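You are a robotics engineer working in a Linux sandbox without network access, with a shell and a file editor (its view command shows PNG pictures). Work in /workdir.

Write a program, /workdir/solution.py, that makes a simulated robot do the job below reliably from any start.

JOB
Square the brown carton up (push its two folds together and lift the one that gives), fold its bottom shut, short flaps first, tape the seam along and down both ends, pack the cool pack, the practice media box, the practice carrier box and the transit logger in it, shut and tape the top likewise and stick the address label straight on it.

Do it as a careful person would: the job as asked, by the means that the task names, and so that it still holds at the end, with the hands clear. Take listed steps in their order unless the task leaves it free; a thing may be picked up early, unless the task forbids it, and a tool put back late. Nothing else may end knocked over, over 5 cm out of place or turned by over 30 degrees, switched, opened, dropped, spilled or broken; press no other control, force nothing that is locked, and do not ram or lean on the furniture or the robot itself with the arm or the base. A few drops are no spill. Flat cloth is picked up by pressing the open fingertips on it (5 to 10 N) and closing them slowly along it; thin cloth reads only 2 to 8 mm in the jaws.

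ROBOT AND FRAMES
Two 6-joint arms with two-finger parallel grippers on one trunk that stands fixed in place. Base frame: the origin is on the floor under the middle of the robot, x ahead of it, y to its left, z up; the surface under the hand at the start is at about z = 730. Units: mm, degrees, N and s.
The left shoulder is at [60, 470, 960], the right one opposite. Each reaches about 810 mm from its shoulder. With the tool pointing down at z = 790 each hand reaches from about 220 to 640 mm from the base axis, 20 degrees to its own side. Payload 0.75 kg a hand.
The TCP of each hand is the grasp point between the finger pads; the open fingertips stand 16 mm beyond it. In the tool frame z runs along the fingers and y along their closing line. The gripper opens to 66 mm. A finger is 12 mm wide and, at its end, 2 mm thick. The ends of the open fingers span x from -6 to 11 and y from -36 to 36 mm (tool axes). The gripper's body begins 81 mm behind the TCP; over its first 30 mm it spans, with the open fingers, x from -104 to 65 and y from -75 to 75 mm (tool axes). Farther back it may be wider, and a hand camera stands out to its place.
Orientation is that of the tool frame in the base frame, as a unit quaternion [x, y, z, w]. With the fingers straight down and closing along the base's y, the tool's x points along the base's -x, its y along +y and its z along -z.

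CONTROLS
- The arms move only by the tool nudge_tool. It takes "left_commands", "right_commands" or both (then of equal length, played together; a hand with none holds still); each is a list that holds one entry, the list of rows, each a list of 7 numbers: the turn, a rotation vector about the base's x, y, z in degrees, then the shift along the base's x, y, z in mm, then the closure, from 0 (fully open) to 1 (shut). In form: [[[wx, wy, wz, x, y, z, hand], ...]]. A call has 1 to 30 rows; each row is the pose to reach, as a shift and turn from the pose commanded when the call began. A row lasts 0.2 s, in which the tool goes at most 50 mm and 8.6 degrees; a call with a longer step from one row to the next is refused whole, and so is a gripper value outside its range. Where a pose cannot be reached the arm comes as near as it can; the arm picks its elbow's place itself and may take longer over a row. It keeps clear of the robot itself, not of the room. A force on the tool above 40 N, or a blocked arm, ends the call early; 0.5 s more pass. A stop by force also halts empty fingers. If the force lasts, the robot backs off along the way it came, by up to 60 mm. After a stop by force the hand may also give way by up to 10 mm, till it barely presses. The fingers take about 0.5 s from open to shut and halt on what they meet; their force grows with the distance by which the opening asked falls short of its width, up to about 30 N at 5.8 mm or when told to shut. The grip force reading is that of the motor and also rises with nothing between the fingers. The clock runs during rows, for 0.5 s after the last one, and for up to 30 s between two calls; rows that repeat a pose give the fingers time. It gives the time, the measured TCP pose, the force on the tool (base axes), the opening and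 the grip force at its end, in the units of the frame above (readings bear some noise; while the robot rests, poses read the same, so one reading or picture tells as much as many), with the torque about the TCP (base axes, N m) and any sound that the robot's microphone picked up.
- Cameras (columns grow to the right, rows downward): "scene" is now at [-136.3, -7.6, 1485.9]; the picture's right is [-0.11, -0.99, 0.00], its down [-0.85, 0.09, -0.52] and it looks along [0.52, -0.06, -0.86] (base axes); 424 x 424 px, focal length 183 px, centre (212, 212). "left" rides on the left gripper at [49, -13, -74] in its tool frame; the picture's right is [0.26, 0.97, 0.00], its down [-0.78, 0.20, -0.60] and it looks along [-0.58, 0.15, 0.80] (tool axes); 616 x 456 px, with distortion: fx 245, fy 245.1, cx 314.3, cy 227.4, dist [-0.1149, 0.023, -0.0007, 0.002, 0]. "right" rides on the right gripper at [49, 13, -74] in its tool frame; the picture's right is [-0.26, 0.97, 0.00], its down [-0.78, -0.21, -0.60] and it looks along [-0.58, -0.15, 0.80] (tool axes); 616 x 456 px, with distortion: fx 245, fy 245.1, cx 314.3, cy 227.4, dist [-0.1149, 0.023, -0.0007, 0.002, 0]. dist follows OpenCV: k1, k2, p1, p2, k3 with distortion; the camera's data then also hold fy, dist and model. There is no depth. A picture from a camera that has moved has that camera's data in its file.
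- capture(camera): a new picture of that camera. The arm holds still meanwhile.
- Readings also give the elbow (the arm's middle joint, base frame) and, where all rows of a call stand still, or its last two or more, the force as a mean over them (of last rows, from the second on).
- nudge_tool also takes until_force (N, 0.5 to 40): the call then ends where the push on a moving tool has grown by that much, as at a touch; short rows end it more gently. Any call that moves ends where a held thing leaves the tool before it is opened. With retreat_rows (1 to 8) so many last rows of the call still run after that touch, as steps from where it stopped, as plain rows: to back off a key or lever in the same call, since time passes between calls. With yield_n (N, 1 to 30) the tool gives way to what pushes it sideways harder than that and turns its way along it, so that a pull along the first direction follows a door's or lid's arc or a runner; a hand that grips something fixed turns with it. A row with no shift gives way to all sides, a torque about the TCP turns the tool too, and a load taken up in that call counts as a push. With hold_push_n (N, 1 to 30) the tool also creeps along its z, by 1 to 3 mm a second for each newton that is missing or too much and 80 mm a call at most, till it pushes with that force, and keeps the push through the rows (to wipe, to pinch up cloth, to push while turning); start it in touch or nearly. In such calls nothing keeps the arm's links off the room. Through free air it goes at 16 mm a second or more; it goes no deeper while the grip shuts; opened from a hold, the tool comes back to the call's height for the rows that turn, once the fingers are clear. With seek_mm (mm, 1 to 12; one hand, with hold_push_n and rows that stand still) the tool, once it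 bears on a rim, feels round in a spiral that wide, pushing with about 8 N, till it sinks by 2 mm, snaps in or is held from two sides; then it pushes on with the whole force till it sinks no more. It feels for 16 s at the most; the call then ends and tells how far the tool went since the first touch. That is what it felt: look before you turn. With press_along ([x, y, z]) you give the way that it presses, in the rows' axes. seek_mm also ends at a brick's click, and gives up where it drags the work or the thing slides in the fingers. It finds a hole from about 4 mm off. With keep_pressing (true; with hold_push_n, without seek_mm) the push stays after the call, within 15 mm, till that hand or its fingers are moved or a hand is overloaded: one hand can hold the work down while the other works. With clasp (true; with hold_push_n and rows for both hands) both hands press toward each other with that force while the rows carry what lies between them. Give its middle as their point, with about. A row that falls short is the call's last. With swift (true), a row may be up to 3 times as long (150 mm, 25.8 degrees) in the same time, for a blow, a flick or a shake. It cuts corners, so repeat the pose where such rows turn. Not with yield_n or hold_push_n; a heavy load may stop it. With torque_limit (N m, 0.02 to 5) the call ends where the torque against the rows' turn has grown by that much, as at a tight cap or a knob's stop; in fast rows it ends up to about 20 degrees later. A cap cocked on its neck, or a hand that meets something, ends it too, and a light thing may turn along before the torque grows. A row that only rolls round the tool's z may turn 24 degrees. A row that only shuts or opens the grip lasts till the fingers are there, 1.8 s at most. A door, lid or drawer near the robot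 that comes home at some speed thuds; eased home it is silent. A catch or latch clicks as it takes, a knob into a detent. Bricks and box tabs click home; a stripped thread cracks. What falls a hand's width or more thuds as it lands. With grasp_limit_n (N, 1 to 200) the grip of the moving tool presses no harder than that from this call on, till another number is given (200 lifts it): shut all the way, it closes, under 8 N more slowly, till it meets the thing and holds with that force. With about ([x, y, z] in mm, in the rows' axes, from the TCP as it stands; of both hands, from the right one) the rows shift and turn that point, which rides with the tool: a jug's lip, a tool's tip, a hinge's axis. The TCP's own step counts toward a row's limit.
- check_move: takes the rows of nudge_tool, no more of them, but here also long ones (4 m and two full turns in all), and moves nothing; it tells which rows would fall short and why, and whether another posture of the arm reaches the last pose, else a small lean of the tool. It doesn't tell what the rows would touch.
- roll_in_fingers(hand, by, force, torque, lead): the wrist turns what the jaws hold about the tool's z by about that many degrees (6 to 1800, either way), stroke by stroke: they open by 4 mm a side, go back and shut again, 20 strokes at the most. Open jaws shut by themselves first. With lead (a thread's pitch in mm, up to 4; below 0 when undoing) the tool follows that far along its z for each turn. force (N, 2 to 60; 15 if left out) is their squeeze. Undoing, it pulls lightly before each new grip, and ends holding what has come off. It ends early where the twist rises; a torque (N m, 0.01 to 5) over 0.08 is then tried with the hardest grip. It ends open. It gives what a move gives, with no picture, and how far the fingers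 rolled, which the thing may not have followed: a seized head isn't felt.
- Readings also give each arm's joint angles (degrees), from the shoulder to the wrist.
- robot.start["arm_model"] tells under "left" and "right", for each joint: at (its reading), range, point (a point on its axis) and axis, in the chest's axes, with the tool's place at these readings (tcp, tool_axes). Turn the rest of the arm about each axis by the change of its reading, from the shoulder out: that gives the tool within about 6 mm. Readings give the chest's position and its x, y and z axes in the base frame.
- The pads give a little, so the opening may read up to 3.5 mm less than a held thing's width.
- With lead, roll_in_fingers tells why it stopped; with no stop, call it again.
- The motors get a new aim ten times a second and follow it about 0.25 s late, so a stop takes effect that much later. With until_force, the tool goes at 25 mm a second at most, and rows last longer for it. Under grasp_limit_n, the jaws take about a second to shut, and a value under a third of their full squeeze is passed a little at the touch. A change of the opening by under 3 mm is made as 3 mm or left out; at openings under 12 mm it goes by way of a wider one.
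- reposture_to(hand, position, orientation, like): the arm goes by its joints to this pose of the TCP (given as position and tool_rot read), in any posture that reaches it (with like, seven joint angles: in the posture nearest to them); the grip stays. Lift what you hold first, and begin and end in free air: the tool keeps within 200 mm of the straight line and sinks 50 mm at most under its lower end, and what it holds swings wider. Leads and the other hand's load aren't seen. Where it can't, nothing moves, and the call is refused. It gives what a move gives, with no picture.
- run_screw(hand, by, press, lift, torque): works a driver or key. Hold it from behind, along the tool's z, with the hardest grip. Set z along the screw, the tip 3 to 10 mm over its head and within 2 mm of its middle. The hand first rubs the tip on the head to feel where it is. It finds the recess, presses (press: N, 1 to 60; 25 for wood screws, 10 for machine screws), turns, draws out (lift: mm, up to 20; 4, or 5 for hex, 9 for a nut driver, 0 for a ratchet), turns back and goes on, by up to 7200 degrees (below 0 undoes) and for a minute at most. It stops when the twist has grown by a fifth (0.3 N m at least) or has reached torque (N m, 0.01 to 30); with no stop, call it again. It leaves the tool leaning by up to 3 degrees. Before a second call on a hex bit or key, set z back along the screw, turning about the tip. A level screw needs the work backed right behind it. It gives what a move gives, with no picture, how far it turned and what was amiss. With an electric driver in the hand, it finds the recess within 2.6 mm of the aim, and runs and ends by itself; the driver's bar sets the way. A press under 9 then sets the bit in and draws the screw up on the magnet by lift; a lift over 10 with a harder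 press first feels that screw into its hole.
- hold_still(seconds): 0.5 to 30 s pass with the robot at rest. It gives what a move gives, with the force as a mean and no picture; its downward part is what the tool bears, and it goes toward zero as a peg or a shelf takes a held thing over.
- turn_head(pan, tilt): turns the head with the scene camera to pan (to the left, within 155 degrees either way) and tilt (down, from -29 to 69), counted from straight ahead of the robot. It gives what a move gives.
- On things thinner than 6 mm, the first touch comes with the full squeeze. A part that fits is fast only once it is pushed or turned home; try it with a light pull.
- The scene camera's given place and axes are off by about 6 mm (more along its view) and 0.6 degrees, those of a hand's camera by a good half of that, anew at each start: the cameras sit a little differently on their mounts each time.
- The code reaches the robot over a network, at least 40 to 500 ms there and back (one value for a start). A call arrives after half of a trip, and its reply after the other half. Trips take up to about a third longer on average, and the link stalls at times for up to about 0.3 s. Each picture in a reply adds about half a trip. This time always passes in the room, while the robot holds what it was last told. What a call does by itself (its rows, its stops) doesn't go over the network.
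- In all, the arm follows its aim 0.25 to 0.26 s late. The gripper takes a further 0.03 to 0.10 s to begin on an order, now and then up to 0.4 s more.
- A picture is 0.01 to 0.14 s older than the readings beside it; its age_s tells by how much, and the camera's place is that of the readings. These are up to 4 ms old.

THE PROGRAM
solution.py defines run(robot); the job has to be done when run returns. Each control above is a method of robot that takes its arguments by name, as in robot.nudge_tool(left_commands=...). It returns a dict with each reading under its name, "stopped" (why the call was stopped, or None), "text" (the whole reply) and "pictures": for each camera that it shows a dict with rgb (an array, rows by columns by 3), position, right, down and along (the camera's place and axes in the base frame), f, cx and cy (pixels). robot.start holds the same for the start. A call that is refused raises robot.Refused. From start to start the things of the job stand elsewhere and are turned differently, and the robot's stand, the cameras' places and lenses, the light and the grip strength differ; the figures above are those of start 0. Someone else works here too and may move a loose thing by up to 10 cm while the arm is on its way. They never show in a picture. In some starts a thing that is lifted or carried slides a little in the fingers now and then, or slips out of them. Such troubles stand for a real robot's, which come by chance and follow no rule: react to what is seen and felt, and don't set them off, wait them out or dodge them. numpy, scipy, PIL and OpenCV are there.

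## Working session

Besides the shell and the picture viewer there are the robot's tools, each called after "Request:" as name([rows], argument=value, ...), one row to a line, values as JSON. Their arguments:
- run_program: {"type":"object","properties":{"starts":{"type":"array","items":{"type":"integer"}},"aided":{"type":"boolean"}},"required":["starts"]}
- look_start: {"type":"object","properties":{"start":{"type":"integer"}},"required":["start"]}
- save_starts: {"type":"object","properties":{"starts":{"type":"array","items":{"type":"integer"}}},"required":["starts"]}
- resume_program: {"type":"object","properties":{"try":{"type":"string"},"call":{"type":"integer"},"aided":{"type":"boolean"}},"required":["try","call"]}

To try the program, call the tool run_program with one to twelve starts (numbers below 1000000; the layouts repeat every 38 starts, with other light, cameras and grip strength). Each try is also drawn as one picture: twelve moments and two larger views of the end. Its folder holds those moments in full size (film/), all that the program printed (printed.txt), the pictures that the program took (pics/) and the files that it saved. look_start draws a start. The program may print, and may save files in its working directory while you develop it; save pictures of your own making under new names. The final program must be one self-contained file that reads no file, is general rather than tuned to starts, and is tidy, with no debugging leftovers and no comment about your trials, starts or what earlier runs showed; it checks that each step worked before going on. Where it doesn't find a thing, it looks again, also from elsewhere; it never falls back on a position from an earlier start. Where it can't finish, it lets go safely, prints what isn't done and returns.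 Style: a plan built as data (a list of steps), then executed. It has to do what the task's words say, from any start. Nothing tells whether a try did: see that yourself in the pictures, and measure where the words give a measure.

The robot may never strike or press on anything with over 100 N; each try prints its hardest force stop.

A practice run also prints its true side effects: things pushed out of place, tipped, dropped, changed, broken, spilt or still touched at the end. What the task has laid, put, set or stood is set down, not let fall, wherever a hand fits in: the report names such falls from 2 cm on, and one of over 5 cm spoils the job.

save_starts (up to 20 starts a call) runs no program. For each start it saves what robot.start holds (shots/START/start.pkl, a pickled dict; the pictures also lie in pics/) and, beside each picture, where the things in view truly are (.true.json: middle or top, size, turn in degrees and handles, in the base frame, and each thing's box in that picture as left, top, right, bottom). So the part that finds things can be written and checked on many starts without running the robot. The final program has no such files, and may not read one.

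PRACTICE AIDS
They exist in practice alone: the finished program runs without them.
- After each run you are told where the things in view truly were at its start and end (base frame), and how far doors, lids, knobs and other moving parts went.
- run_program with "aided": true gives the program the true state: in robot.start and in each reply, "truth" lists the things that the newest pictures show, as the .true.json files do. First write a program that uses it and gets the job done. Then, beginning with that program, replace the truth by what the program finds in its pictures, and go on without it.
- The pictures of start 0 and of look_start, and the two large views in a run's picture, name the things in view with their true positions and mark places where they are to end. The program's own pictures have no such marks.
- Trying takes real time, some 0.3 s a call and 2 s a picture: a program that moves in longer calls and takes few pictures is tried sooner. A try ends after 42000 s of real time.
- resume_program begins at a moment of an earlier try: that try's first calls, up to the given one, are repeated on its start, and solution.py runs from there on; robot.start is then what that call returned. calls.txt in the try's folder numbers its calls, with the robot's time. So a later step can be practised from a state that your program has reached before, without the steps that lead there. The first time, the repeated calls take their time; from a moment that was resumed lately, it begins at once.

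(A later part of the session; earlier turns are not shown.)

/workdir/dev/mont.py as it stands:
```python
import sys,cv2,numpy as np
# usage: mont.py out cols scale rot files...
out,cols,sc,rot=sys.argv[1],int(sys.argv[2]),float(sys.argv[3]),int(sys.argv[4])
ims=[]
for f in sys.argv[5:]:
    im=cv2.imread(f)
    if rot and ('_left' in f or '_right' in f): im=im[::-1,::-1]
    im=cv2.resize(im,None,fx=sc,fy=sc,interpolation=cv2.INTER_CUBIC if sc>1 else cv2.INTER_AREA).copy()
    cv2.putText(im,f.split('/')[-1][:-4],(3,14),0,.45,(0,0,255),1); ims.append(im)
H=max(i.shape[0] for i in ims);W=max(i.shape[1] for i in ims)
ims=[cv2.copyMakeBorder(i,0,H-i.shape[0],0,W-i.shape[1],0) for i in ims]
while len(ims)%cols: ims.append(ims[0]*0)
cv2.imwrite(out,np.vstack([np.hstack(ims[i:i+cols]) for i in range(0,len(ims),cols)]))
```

Request:
resume_program(try="073_start3", call=120, aided=true)

```text
start 3: the program ran to its end; ended at 366 s after 92 calls; force stops 1, the hardest at 42 N; side effects: none; picture: runs/074_start3/film.png
truly, at the start (base frame, mm): brown carton middle [420.0, -15.0, 732.0], turned -90.0 degrees; cool pack middle [367.0, 174.0, 742.0], turned 162.0 degrees; brown carton inside top [375.0, -15.0, 808.0], turned -90.0 degrees; practice media box middle [363.0, 392.0, 749.0], turned -106.0 degrees; practice carrier box middle [549.0, 256.0, 743.0], turned -108.0 degrees; transit logger middle [432.0, 276.0, 739.0], turned 107.0 degrees; address label middle [375.0, -535.0, 806.0], turned -90.0 degrees; brown carton back bottom flap middle [331.0, -165.0, 741.0], turned to 0.0 degrees (shut 90.0, open 0.0); brown carton back wall middle [420.0, -165.0, 741.0], turned to 178.0 degrees (shut 90.0, open 0.0); brown carton front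 bottom flap middle [331.0, -15.0, 732.0], turned to 0.0 degrees (shut 90.0, open 0.0); brown carton left bottom flap middle [335.0, 20.0, 738.0], turned to 0.0 degrees (shut 90.0, open 0.0); brown carton left wall middle [420.0, 20.0, 738.0], turned to 2.0 degrees (shut 90.0, open 0.0); brown carton back top flap middle [509.0, -165.0, 741.0], turned to 0.0 degrees (shut 90.0, open 0.0); brown carton front top flap middle [509.0, -15.0, 732.0], turned to 0.0 degrees (shut 90.0, open 0.0); brown carton left top flap middle [505.0, 20.0, 738.0], turned to 0.0 degrees (shut 90.0, open 0.0); blue tape gun middle [444.0, -391.0, 759.0], turned 10.0 degrees
truly, at the end (base frame, mm): brown carton middle [294.0, -123.0, 856.0], turned -77.0 degrees; cool pack middle [367.0, 191.0, 742.0], turned 166.0 degrees; brown carton inside top [369.0, -105.0, 901.0], turned -77.0 degrees; practice media box middle [363.0, 392.0, 749.0], turned -106.0 degrees; practice carrier box middle [549.0, 256.0, 743.0], turned -108.0 degrees; transit logger middle [432.0, 276.0, 739.0], turned 107.0 degrees; address label middle [374.0, -536.0, 806.0], turned -89.0 degrees; brown carton right bottom flap middle [386.0, -176.0, 905.0], turned to 86.7 degrees (shut 90.0, open 0.0); brown carton right wall middle [395.0, -213.0, 856.0], turned to 90.5 degrees (shut 90.0, open 0.0); brown carton left bottom flap middle [352.0, -32.0, 905.0], turned to 87.5 degrees (shut 90.0, open 0.0); brown carton left wall middle [343.0, 5.0, 856.0], turned to 90.5 degrees (shut 90.0, open 0.0); brown carton front bottom flap middle [319.0, -117.0, 935.0], turned to 42.1 degrees (shut 90.0, open 0.0); brown carton back bottom flap middle [414.0, -92.0, 930.0], turned to 52.4 degrees (shut 90.0, open 0.0);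 brown carton right top flap middle [395.0, -213.0, 772.0], turned to 0.0 degrees (shut 90.0, open 0.0); brown carton back wall middle [443.0, -85.0, 856.0], turned to 89.5 degrees (shut 90.0, open 0.0); brown carton left top flap middle [343.0, 5.0, 772.0], turned to -0.0 degrees (shut 90.0, open 0.0)
truly, parts that move: brown carton back bottom flap turns from 90 (shut) to 0 (open) degrees: 0 at the start, 0 to 90.3 on the way, 52.4 at the end; brown carton back wall turns from 90 (shut) to 0 (open) degrees: 178 at the start, 87.6 to 178 on the way, 89.5 at the end; brown carton front bottom flap turns from 90 (shut) to 0 (open) degrees: 0 at the start, 0 to 90.1 on the way, 42.1 at the end; brown carton left bottom flap turns from 90 (shut) to 0 (open) degrees: 0 at the start, 0 to 90 on the way, 87.5 at the end; brown carton left wall turns from 90 (shut) to 0 (open) degrees: 2 at the start, 2 to 92.4 on the way, 90.5 at the end; brown carton back top flap turns from 90 (shut) to 0 (open) degrees: 0 at the start, 0 to 0 on the way, 0 at the end; brown carton front top flap turns from 90 (shut) to 0 (open) degrees: 0 at the start, -0.4 to 1.6 on the way, 0.5 at the end; brown carton left top flap turns from 90 (shut) to 0 (open) degrees: 0 at the start, 0 to 0 on the way, -0 at the end
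-3.] 21.6 [-12.1  -2.2 -11.4] 
press7 roller [  -2.5 -127.3  -52.8] hd 2 f [-4. -7. -3.] 21.6 [-11.6  -2.7 -11.3] 
press10 roller [  -4.1 -120.9  -52.2] hd 2 f [-3. -7. -5.] 22.1 [-12.3  -1.1 -11.1] 
SOUND rip
up roller [  -1.4 -107.     3.3] hd 4 f [ 3. -2. -8.] 22.6 [-12.    0.3 -11. ] 
over roller [   0.6 -110.7   28.5] hd 3 f [-3. -4. -4.] 21.6 [-10.   -2.7 -12.2] 
down roller [   0.3 -115.9    8. ] hd 2 f [ 0. -1. -2.] 21.6 [-10.4  -2.7 -12. ] 
SOUND snap
half roller [  0.2 -24.1   8.3] hd -5 f [-3. -4. -0.] 21.6 [-9.  -4.4 -9.9] 
   O=[357.5 -97.7 856.2] yaw=14.2 u=[ -0.1   0.  -57.3] roll=0 th=92.4 bb=90 fb=85 lb=89 rb=89 
lift O=[357.5 -97.7 856.1] yaw=14.2 u=[ -0.    0.1 -57.3] roll=0 th=92.4 bb=90 fb=53 lb=89 rb=89 
[58.5 81.5  0.5]
hold O=[363.8 -99.1 856.2] yaw=9.6 u=[ -0.    0.1 -57.3] roll=0 th=92.4 bb=90 fb=52 lb=90 rb=90 ft=1 [393.2  -3.  909. ] [ 382.7 -132.6 1101.3] [-4.  4. 18.] [-0. -5. -1.] 
end roller [  1.  115.1  -3.6] hd -30 f [ -3. -10.  -5.] 21.6 [-10.2  -3.4  -5.7] 
   O=[365.5 -99.1 856.2] yaw=9.5 u=[ -0.1   0.  -57.3] roll=0 th=92.4 bb=90 fb=45 lb=90 rb=90 
round roller [  1.4 137.5   0.7] hd -49 f [ -4. -15.  -5.] 21.6 [-11.3  -0.8  -4.6] 
   O=[365.5 -99.1 856.2] yaw=9.5 u=[ -0.1   0.  -57.3] roll=0 th=92.4 bb=90 fb=45 lb=90 rb=90 
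wall4 roller [  3.5 114.2 -12.9] hd -51 f [ 6. 20. -6.] 21.6 [-11.3  -1.9  -5. ] 
wall7 roller [  5.1 113.4 -12.6] hd -51 f [ 5. 22. -5.] 21.6 [-10.8  -2.4  -5.6] 
wall10 roller [  8.9 108.3 -11.4] hd -51 f [ 0.  4. -8.] 22.1 [-10.   -3.5  -5.5] 
low roller [  7.8 105.5 -56.1] hd -50 f [-0.  4. -1.] 22.3 [-9.4 -4.8 -5.2] 
   O=[365.5 -99.1 856.2] yaw=9.5 u=[ -0.1   0.  -57.3] roll=0 th=92.4 bb=90 fb=45 lb=90 rb=90 
-41 roller [  4.4 104.7 -65.4] hd -45 f [ 4. 20. -6.] 22.6 [-8.4 -5.5 -5.5] 
-34 roller [  5.  107.5 -61.8] hd -38 f [ 3. 18. -3.] 22.6 [-8.3 -5.9 -5.4] 
-27 roller [  4.  112.5 -58.4] hd -30 f [ 3. 19. -2.] 22.6 [-8.  -5.8 -5.8] 
away roller [   1.1 -191.    65.7] hd 5 f [ 6.  3. -2.] 21.6  
   O=[ 370.5 -103.5  856.2] yaw=12.2 u=[ -0.1   0.  -57.3] roll=0 th=92.4 bb=90 fb=42 lb=90 rb=90 
down roller [ 596.  -442.9  768.3] slip [-3.5  3.9 -6.5] f [-6.  2. 23.] m [-0.04, 0.53, -0.18] gap 21.6  []
free roller [ 589.1 -447.4  868.8] slip [   5.9    8.4 -111.5] f [ 1.  0. -5.] m [-0.01, -0.14, 0.01] gap 36.7  []
{'name': 'blue tape gun', 'centre': [449.0, -410.0, 759.0], 'size': [307.0, 125.0, 58.0], 'yaw': 9.0, 'tilt': 0, 'foot_top_z': [730.0, 788.0], 'handles': [[359.0, -441.0, 759.0]]}
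```

```bash
cd /workdir; head -14 runs/074_start3/printed.txt | cut -c1-200; python dev/mont.py tmp/m.png 2 1.5 1 $(ls runs/074*/pics/*t.png | tail -2)
```

```text
start O=[356.5 -96.5 856.2] yaw=14.2 u=[ -0.1   0.1 -57.3] roll=0 th=92.0 bb=90 fb=89 lb=90 rb=90 
STOP stopped in row 1 (right hand): the force on the tool passed its limit at 42 N (the reading
grip roller [ 600.2 -434.9  770.3] slip [-6.  -0.4 -7.4] f [-1. -1.  2.] m [-0.01, -0.21, -0.13] gap 22.8  []
lift roller [ 592.5 -433.4  831. ] slip [-7.1  2.9 -9.8] f [  1.   1. -10.] m [-0.13, 0.03, 0.02] gap 21.6  []
pre roller [  -1.3 -142.9  -55.5] hd 3 f [ 5.  2. -7.] 21.6 [-11.5  -3.1 -11.6] 
press4 roller [  -2.8 -129.3  -53. ] hd 2 f [-4. -7. -3.] 21.6 [-12.1  -2.2 -11.4] 
press7 roller [  -2.5 -127.3  -52.8] hd 2 f [-4. -7. -3.] 21.6 [-11.6  -2.7 -11.3] 
press10 roller [  -4.1 -120.9  -52.2] hd 2 f [-3. -7. -5.] 22.1 [-12.3  -1.1 -11.1] 
SOUND rip
up roller [  -1.4 -107.     3.3] hd 4 f [ 3. -2. -8.] 22.6 [-12.    0.3 -11. ] 
over roller [   0.6 -110.7   28.5] hd 3 f [-3. -4. -4.] 21.6 [-10.   -2.7 -12.2] 
down roller [   0.3 -115.9    8. ] hd 2 f [ 0. -1. -2.] 21.6 [-10.4  -2.7 -12. ] 
SOUND snap
half roller [  0.2 -24.1   8.3] hd -5 f [-3. -4. -0.] 21.6 [-9.  -4.4 -9.9] 
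```

View /workdir/tmp/m.png

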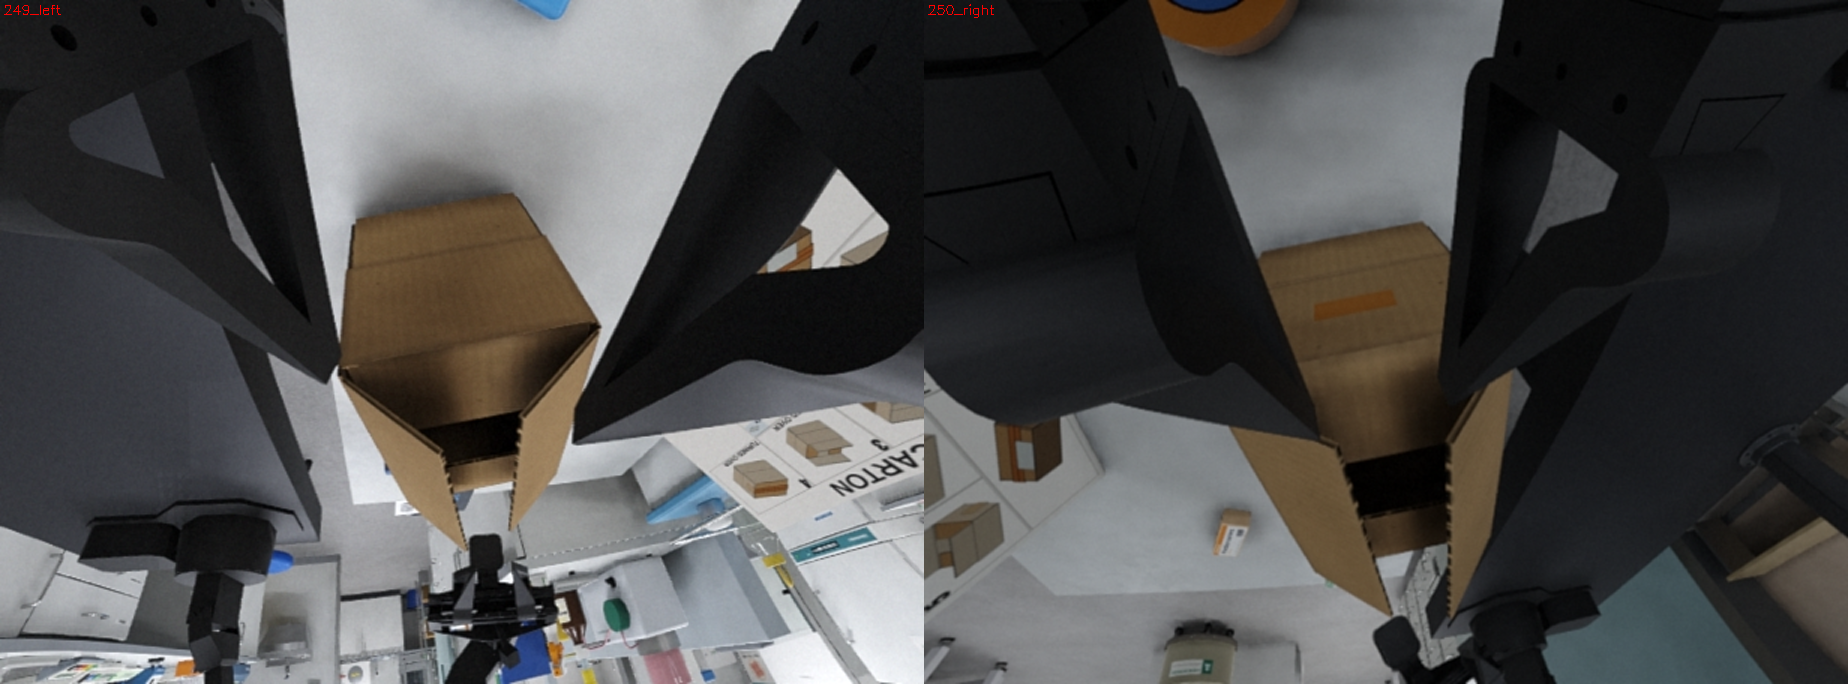

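```bash
cd /workdir && ls && ls dev && wc -l dev/*.py && cat dev/lib.py
```

```text
__pycache__
dev
pics
runs
shots
solution.py
start0
tmp
ba.py
ba2.py
ba3.py
cam.py
col.py
crop.py
e1.py
e10.py
e2.py
e3.py
e4.py
e5.py
e6.py
e7.py
e8.py
e9.py
fake.py
kin.py
lay.py
lib.py
lib0.py
mk.sh
mont.py
plot.py
r.py
s1.py
s2.py
s3.py
servo.py
t.py
t2.py
   30 dev/ba.py
   25 dev/ba2.py
   32 dev/ba3.py
   33 dev/cam.py
   43 dev/col.py
   11 dev/crop.py
    9 dev/e1.py
   26 dev/e10.py
   12 dev/e2.py
   24 dev/e3.py
   28 dev/e4.py
   14 dev/e5.py
   27 dev/e6.py
   26 dev/e7.py
   22 dev/e8.py
   31 dev/e9.py
   22 dev/fake.py
    9 dev/kin.py
   34 dev/lay.py
  189 dev/lib.py
  101 dev/lib0.py
   13 dev/mont.py
   16 dev/plot.py
    3 dev/r.py
   35 dev/s1.py
   76 dev/s2.py
   50 dev/s3.py
   23 dev/servo.py
    2 dev/t.py
   33 dev/t2.py
  999 total
import numpy as np, cv2, pickle, time
from scipy.spatial.transform import Rotation as Rot
np.set_printoptions(precision=1, suppress=True, linewidth=200)
HANDS=('left','right')
SH={'left':np.array([60.,470,960]),'right':np.array([60.,-470,960])}
L1,L2,L3=305.9,300.,199.7
OFF=11.25
LIM=np.array([[-175,175],[-104,70],[2,178],[-175,175],[-105,126],[-175,175.]])
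def V(*a): return np.array(a,float)
X,Y,Z=np.eye(3)
def norm(v): return float(np.linalg.norm(v))
def unit(v): v=np.asarray(v,float); return v/np.linalg.norm(v)
def rot(axis,a): return Rot.from_rotvec(unit(axis)*np.radians(a)).as_matrix()
def cs(a): return np.cos(np.radians(a)),np.sin(np.radians(a))
def Rx(a): c,s=cs(a); return np.array([[1,0,0],[0,c,-s],[0,s,c]])
def Ry(a): c,s=cs(a); return np.array([[c,0,s],[0,1,0],[-s,0,c]])
def Rz(a): c,s=cs(a); return np.array([[c,-s,0],[s,c,0],[0,0,1]])
def rv(R): return np.degrees(Rot.from_matrix(R).as_rotvec())
def vr(v): return Rot.from_rotvec(np.radians(v)).as_matrix()
def frame(z,y=None,x=None):
    z=unit(z)
    if y is not None:
        x=unit(np.cross(y,z)); y=np.cross(z,x)
    else:
        y=unit(np.cross(z,x)); x=np.cross(y,z)
    return np.column_stack([x,y,z])
DOWN=frame((0,0,-1),(0,1,0))
def fk(h,q):
    sg=-1 if h=='left' else 1
    R1=Rz(sg*q[0]); R3=R1@Ry(q[1]+q[2]); R=R3@Rz(sg*q[3])@Ry(q[4])@Rz(sg*q[5])
    return SH[h]+(R1@Ry(q[1]+OFF))[:,2]*L1+R3[:,2]*L2+R[:,2]*L3,R
def ik(h,p,R,near=None):
    sg=-1 if h=='left' else 1
    w=p-R[:,2]*L3-SH[h]
    yaw=np.degrees(np.arctan2(w[1],w[0])); r=np.hypot(w[0],w[1]); d=np.linalg.norm(w)
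    el=np.degrees(np.arccos(np.clip((d*d-L1*L1-L2*L2)/(2*L1*L2),-1,1)))
    a=np.degrees(np.arctan2(r,w[2]))-np.degrees(np.arctan2(L2*np.sin(np.radians(el)),L1+L2*np.cos(np.radians(el))))
    M=(Rz(yaw)@Ry(a+el)).T@R
    out=[]
    for s in (1,-1):
        b=s*np.degrees(np.arccos(np.clip(M[2,2],-1,1)))
        c=np.degrees(np.arctan2(s*M[1,2],s*M[0,2])); e=np.degrees(np.arctan2(s*M[2,1],-s*M[2,0]))
        out.append(np.array([sg*yaw,a-OFF,el+OFF,sg*c,b,sg*e]))
    return out[0] if near is None else min(out,key=lambda q:abs(q-near).sum())
def margin(q): return min((q-LIM[:,0]).min(),(LIM[:,1]-q).min(),q[2]-OFF-8)
OFFS={'left':V(.07,-.1,-.09,1.68,-2.09,-1),'right':V(-1.7,-.21,.28,2.61,.99,-.12)}
def split(R0,R1):
    ax=np.cross(R0[:,2],R1[:,2]); sw=ax/(norm(ax)+1e-12)*np.degrees(np.arctan2(norm(ax),R0[:,2]@R1[:,2]))
    M=(vr(sw)@R0).T@R1; return sw,np.degrees(np.arctan2(M[1,0],M[0,0]))
class Bot:
    def __init__(s,robot):
        s.r=robot; s.log=[]; s.off=dict(OFFS); s.take(robot.start)
        s.cp={h:s.p[h].copy() for h in HANDS}; s.cR={h:s.R[h].copy() for h in HANDS}
        s.g={h:(0. if s.gap[h]>64 else 1. if s.gf[h]>5 else 1-s.gap[h]/66) for h in HANDS}
    def shift(s,h,p,R,sg):
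        q=ik(h,p,R,s.q[h]); p0,R0=fk(h,q); p1,R1=fk(h,q+sg*s.off[h])
        return p+p1-p0,R1@R0.T@R
    def take(s,o):
        s.o=o; s.q={h:np.delete(V(*o[h+'_joint angles']),2) for h in HANDS}; s.p={}; s.R={}; s.raw={}
        for h in HANDS:
            s.raw[h]=V(*o[h+'_position']),Rot.from_quat(o[h+'_tool_rot']).as_matrix()
            s.p[h],s.R[h]=s.shift(h,*s.raw[h],1)
        s.f={h:V(*o[h+'_ft_force']) for h in HANDS}
        s.gap={h:o[h+'_finger_gap'] for h in HANDS}
        s.gf={h:o[h+'_grip_force'] for h in HANDS}
        for k,v in o.items():
            if 'sound' in k or 'heard' in k: print('SOUND',v)
    def show(s,tag='',hands=HANDS):
        for h in ([hands] if isinstance(hands,str) else hands):
            print(f"{tag} t={s.o['clock']:.0f} {h[0]} p={s.p[h]} e={s.p[h]-s.cp[h]} er={rv(s.R[h]@s.cR[h].T)} f={s.f[h]} gap={s.gap[h]} q={s.q[h].round().astype(int)}",(s.o.get('stopped') or '')[:90])
    def go(s,v=40,w=7,hold=0,**kw):
        """left/right: list of (p,R,g) waypoints of equal length."""
        W={h:kw.pop(h) for h in HANDS if h in kw}
        W={h:(x if isinstance(x,list) else [x]) for h,x in W.items()}
        cur={h:(s.cp[h],s.cR[h],s.g[h]) for h in W}
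        rows={h:[] for h in W}; qq=dict(s.q)
        for i in range(len(next(iter(W.values())))):
            tg={h:tuple(c if a is None else a for a,c in zip(tuple(W[h][i])+(None,)*(3-len(W[h][i])),cur[h])) for h in W}
            tw={}
            for h in W:
                sw,t=split(cur[h][1],tg[h][1]); best=None
                for t2 in ([t] if abs(t)<25 and norm(sw)<40 else (t,t-360*np.sign(t))):
                    q=qq[h]; m=99
                    for k in np.linspace(0,1,13)[1:]:
                        q1=ik(h,cur[h][0]+(tg[h][0]-cur[h][0])*k,vr(sw*k)@cur[h][1]@Rz(t2*k),q); m=min(m,margin(q1),70-abs(q1-q).max()); q=q1
                    if best is None or m>best[0]+3 and best[0]<3: best=m,t2,q
                tw[h]=sw,best[1]; qq[h]=best[2]
            n=max(int(np.ceil(max(norm(tg[h][0]-cur[h][0])/v,np.hypot(norm(tw[h][0]),tw[h][1])/w,1e-3))) for h in W)
            for h in W:
                for k in range(1,n+1):
                    rows[h].append((cur[h][0]+(tg[h][0]-cur[h][0])*k/n,vr(tw[h][0]*k/n)@cur[h][1]@Rz(tw[h][1]*k/n),tg[h][2]))
            cur=tg
        for h in W:
            rows[h]+=[rows[h][-1]]*hold
            m=min(margin(ik(h,p,R,s.q[h])) for p,R,g in rows[h])
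            if m<1: print('LIMIT',h,m,ik(h,*rows[h][-1][:2],s.q[h]))
        N=len(next(iter(rows.values())))
        for i in range(0,N,30):
            cmd={}
            for h in W:
                p0,R0=s.shift(h,s.cp[h],s.cR[h],-1); cmd[h+'_commands']=[[]]
                for p,R,g in rows[h][i:i+30]:
                    p,R=s.shift(h,p,R,-1); cmd[h+'_commands'][0].append([*map(float,rv(R@R0.T)),*map(float,p-p0),float(g)])
            s.take(s.r.nudge_tool(**cmd,**kw))
            for h in W: s.cp[h],s.cR[h],s.g[h]=rows[h][i:i+30][-1]
            if not s.o['stopped']:
                for h in W: s.log.append((h,ik(h,*s.shift(h,s.cp[h],s.cR[h],-1),s.q[h]),s.q[h],s.f[h],V(*s.o[h+'_moment']),ik(h,*s.raw[h],s.q[h])))
            if 'short' in s.o['text']: print('TEXT',[l for l in s.o['text'].splitlines() if 'short' in l])
            if s.o['stopped']:
                'changed by as much' in s.o['stopped'] or print('STOP',s.o['stopped'][:90])
                for h in W: s.cp[h],s.cR[h]=s.p[h].copy(),s.R[h].copy()
                return s.o['stopped']
    def settle(s,hands=HANDS,tol=1.5,n=3,axes=None):
        hands=[hands] if isinstance(hands,str) else hands
        for i in range(n):
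            W={}
            for h in hands:
                e=s.cp[h]-s.p[h]; r=rv(s.cR[h]@s.R[h].T)
                if axes is not None: e=e*axes
                if norm(e)>tol or norm(r)>tol*.6: W[h]=(s.cp[h]+e*.9,vr(r*.9)@s.cR[h])
            if not W: break
            keep=dict(s.cp),dict(s.cR); s.go(**W); s.cp,s.cR=keep
    def glide(s,h,p,R,like,v=20,w=5,g=None):
        q0=ik(h,s.cp[h],s.cR[h],s.q[h]); q1=ik(h,p,R,like); P=[fk(h,q0+(q1-q0)*k) for k in np.linspace(0,1,201)]
        d=np.cumsum([0]+[max(norm(a[0]-c[0])/v,norm(rv(a[1]@c[1].T))/w,abs(q1-q0).max()/200/9) for a,c in zip(P,P[1:])])
        ks=np.interp(np.linspace(0,d[-1],int(d[-1])+2),d,np.linspace(0,1,201))[1:]; g=s.g[h] if g is None else g; qc=q0
        for i in range(0,len(ks),30):
            p0,R0=fk(h,qc-s.off[h]); rows=[]
            for k in ks[i:i+30]:
                qc=q0+(q1-q0)*k; a,B=fk(h,qc-s.off[h]); rows.append([*map(float,rv(B@R0.T)),*map(float,a-p0),float(g)])
            s.take(s.r.nudge_tool(**{h+'_commands':[rows]}))
            if s.o['stopped'] or 'short' in s.o['text']: print('GLIDE',s.o['stopped'],s.q[h],qc); s.cp[h],s.cR[h]=s.p[h],s.R[h]; return 'stop'
        s.cp[h],s.cR[h],s.g[h]=p,R,g
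    def jump(s,h,p,R,like=None):
        q=ik(h,p,R,like)-s.off[h]; pp,RR=fk(h,q)
        s.take(s.r.reposture_to(hand=h,position=list(pp),orientation=list(Rot.from_matrix(RR).as_quat()),like=list(np.insert(q,2,0))))
        s.cp[h],s.cR[h]=p,R
    def cap(s,cam='scene'):
        o=s.r.capture(camera=cam); s.truth={t['name']:t for t in o.get('truth',[])}
        return o['pictures'][cam]
    def box(s,tag='',cam='scene'):
        s.cap(cam); T=s.truth; c=T.get('brown carton')
        print(tag,'BOX',c and (c['centre'],c['yaw'],c['tilt']),' '.join(''.join(w[0] for w in n.split()[2:])+'=%d'%t['now'] for n,t in sorted(T.items(),key=lambda a:a[0].split()[::-1]) if 'now' in t and (t['now']>1 or t['now']<-1)))
CAMP={'left':V(49,-13,-74),'right':V(49,13,-74)}
CAMA={'left':V(-.58,.15,.80),'right':V(-.58,-.15,.80)}
CAMR={'left':V(.26,.97,0),'right':V(-.26,.97,0)}
def aim(h,eye,target,right):
    Rc=frame(V(*target)-V(*eye),x=right); Rt=frame(CAMA[h],x=CAMR[h]); R=Rc@Rt.T
    return V(*eye)-R@CAMP[h],R
def tip(p,R,g=None): return (V(*p)-R[:,2]*16,R,g)
def jac(h,q):
    p,R=fk(h,q); J=[]
    for d in np.eye(6)*.01:
        a,B=fk(h,q+d); J.append(np.r_[(a-p)/1000,np.radians(rv(B@R.T))]/np.radians(.01))
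    return np.array(J).T
KP=V(70,170,190,65,90,30)
def give(h,p,R,F,near=None):
    q=ik(h,p,R,near); return fk(h,q+np.degrees(jac(h,q)[:3].T@F/KP))
def push(h,p,R,F=(0,0,0),g=None): return (*give(h,V(*p)-R[:,2]*16,R,V(*F)),g)
def tz(b,h): return b.p[h]+b.R[h][:,2]*16
def ang(b,tag='',full=False):
    b.cap(); T=b.truth; c=T.get('brown carton',{})
    a=[180-T[k]['now'] if 'back' in k else T[k]['now'] for k in ('brown carton back wall','brown carton left wall','brown carton right wall') if k in T]
    fl=' '.join(''.join(w[0] for w in n.split()[2:4])+'=%d'%t['now'] for n,t in sorted(T.items(),key=lambda a:a[0].split()[::-1]) if 'flap' in n and abs(t['now'])>1.5)
    print(tag,a and round(a[0],1),fl,*[c.get(k,'') for k in ('centre','yaw','tilt')],*([tz(b,'left'),tz(b,'right'),b.f['left'].round(),b.f['right'].round()] if full else []),(b.o['stopped'] or '')[:40])
    return a[0] if a else None
def where(b):
    b.cap(); t=b.truth['brown carton inside']; Q=Rz(t['yaw']+90); return V(*t['top'][:2],0)+Q@V(45,0,0),Q
def touch(b,h,d=25): b.go(**{h:(b.cp[h]-Z*d,)},until_force=5,v=3); return tz(b,h)[2]
def pose(b,cams=('scene',)):
    T={}
    for c in cams: b.cap(c); T.update(b.truth)
    th=[180-t['now'] if 'back' in n else t['now'] for n,t in T.items() if n.endswith('wall')]; th=th[0] if th else 90
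    c_,s=cs(th); M={'front':V(0,75*c_,-75*s-1.75),'back':V(0,-75*c_,75*s+1.75),'left':V(0,110+1.75*s,1.75*c_),'right':V(0,-110-1.75*s,-1.75*c_)}
    A=[];B=[]
    for n,t in T.items():
        w=n.split()
        if n=='brown carton': A.append(M['front']); B.append(t['centre'])
        elif w[-1]=='wall': A.append(M[w[2]]); B.append(t['centre'])
        elif w[-1]=='flap': A.append(M[w[2]]+X*(1 if w[3]=='top' else -1)*(50.75 if w[2] in('front','back') else 47)); B.append(t['pivot'])
    A=np.array(A);B=np.array(B,float); R=Rot.align_vectors(B-B.mean(0),A-A.mean(0))[0].as_matrix()
    O=B.mean(0)-R@A.mean(0); yaw=np.degrees(np.arctan2(-R[0,1],R[1,1]))
    fl=' '.join(''.join(w[0] for w in n.split()[2:4])+'=%d'%t['now'] for n,t in sorted(T.items(),key=lambda a:a[0].split()[::-1]) if 'flap' in n and abs(t['now'])>1.5)
    b.desc=f"O={O} yaw={yaw:.1f} u={R[:,0]*57.3} roll={R[2,1]*57.3:.0f} th={th:.1f} {fl}"
    return O,Rz(yaw),th
def rep(b,tag,full=False):
    r=pose(b); print(tag,b.desc,*([tz(b,'left'),tz(b,'right'),b.f['left'].round(),b.f['right'].round()] if full else []),(b.o['stopped'] or '')[:40])
    if b.o['stopped'] and 'left the tool' not in b.o['stopped'] and 'changed by' not in b.o['stopped']: raise SystemExit
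    return r
```

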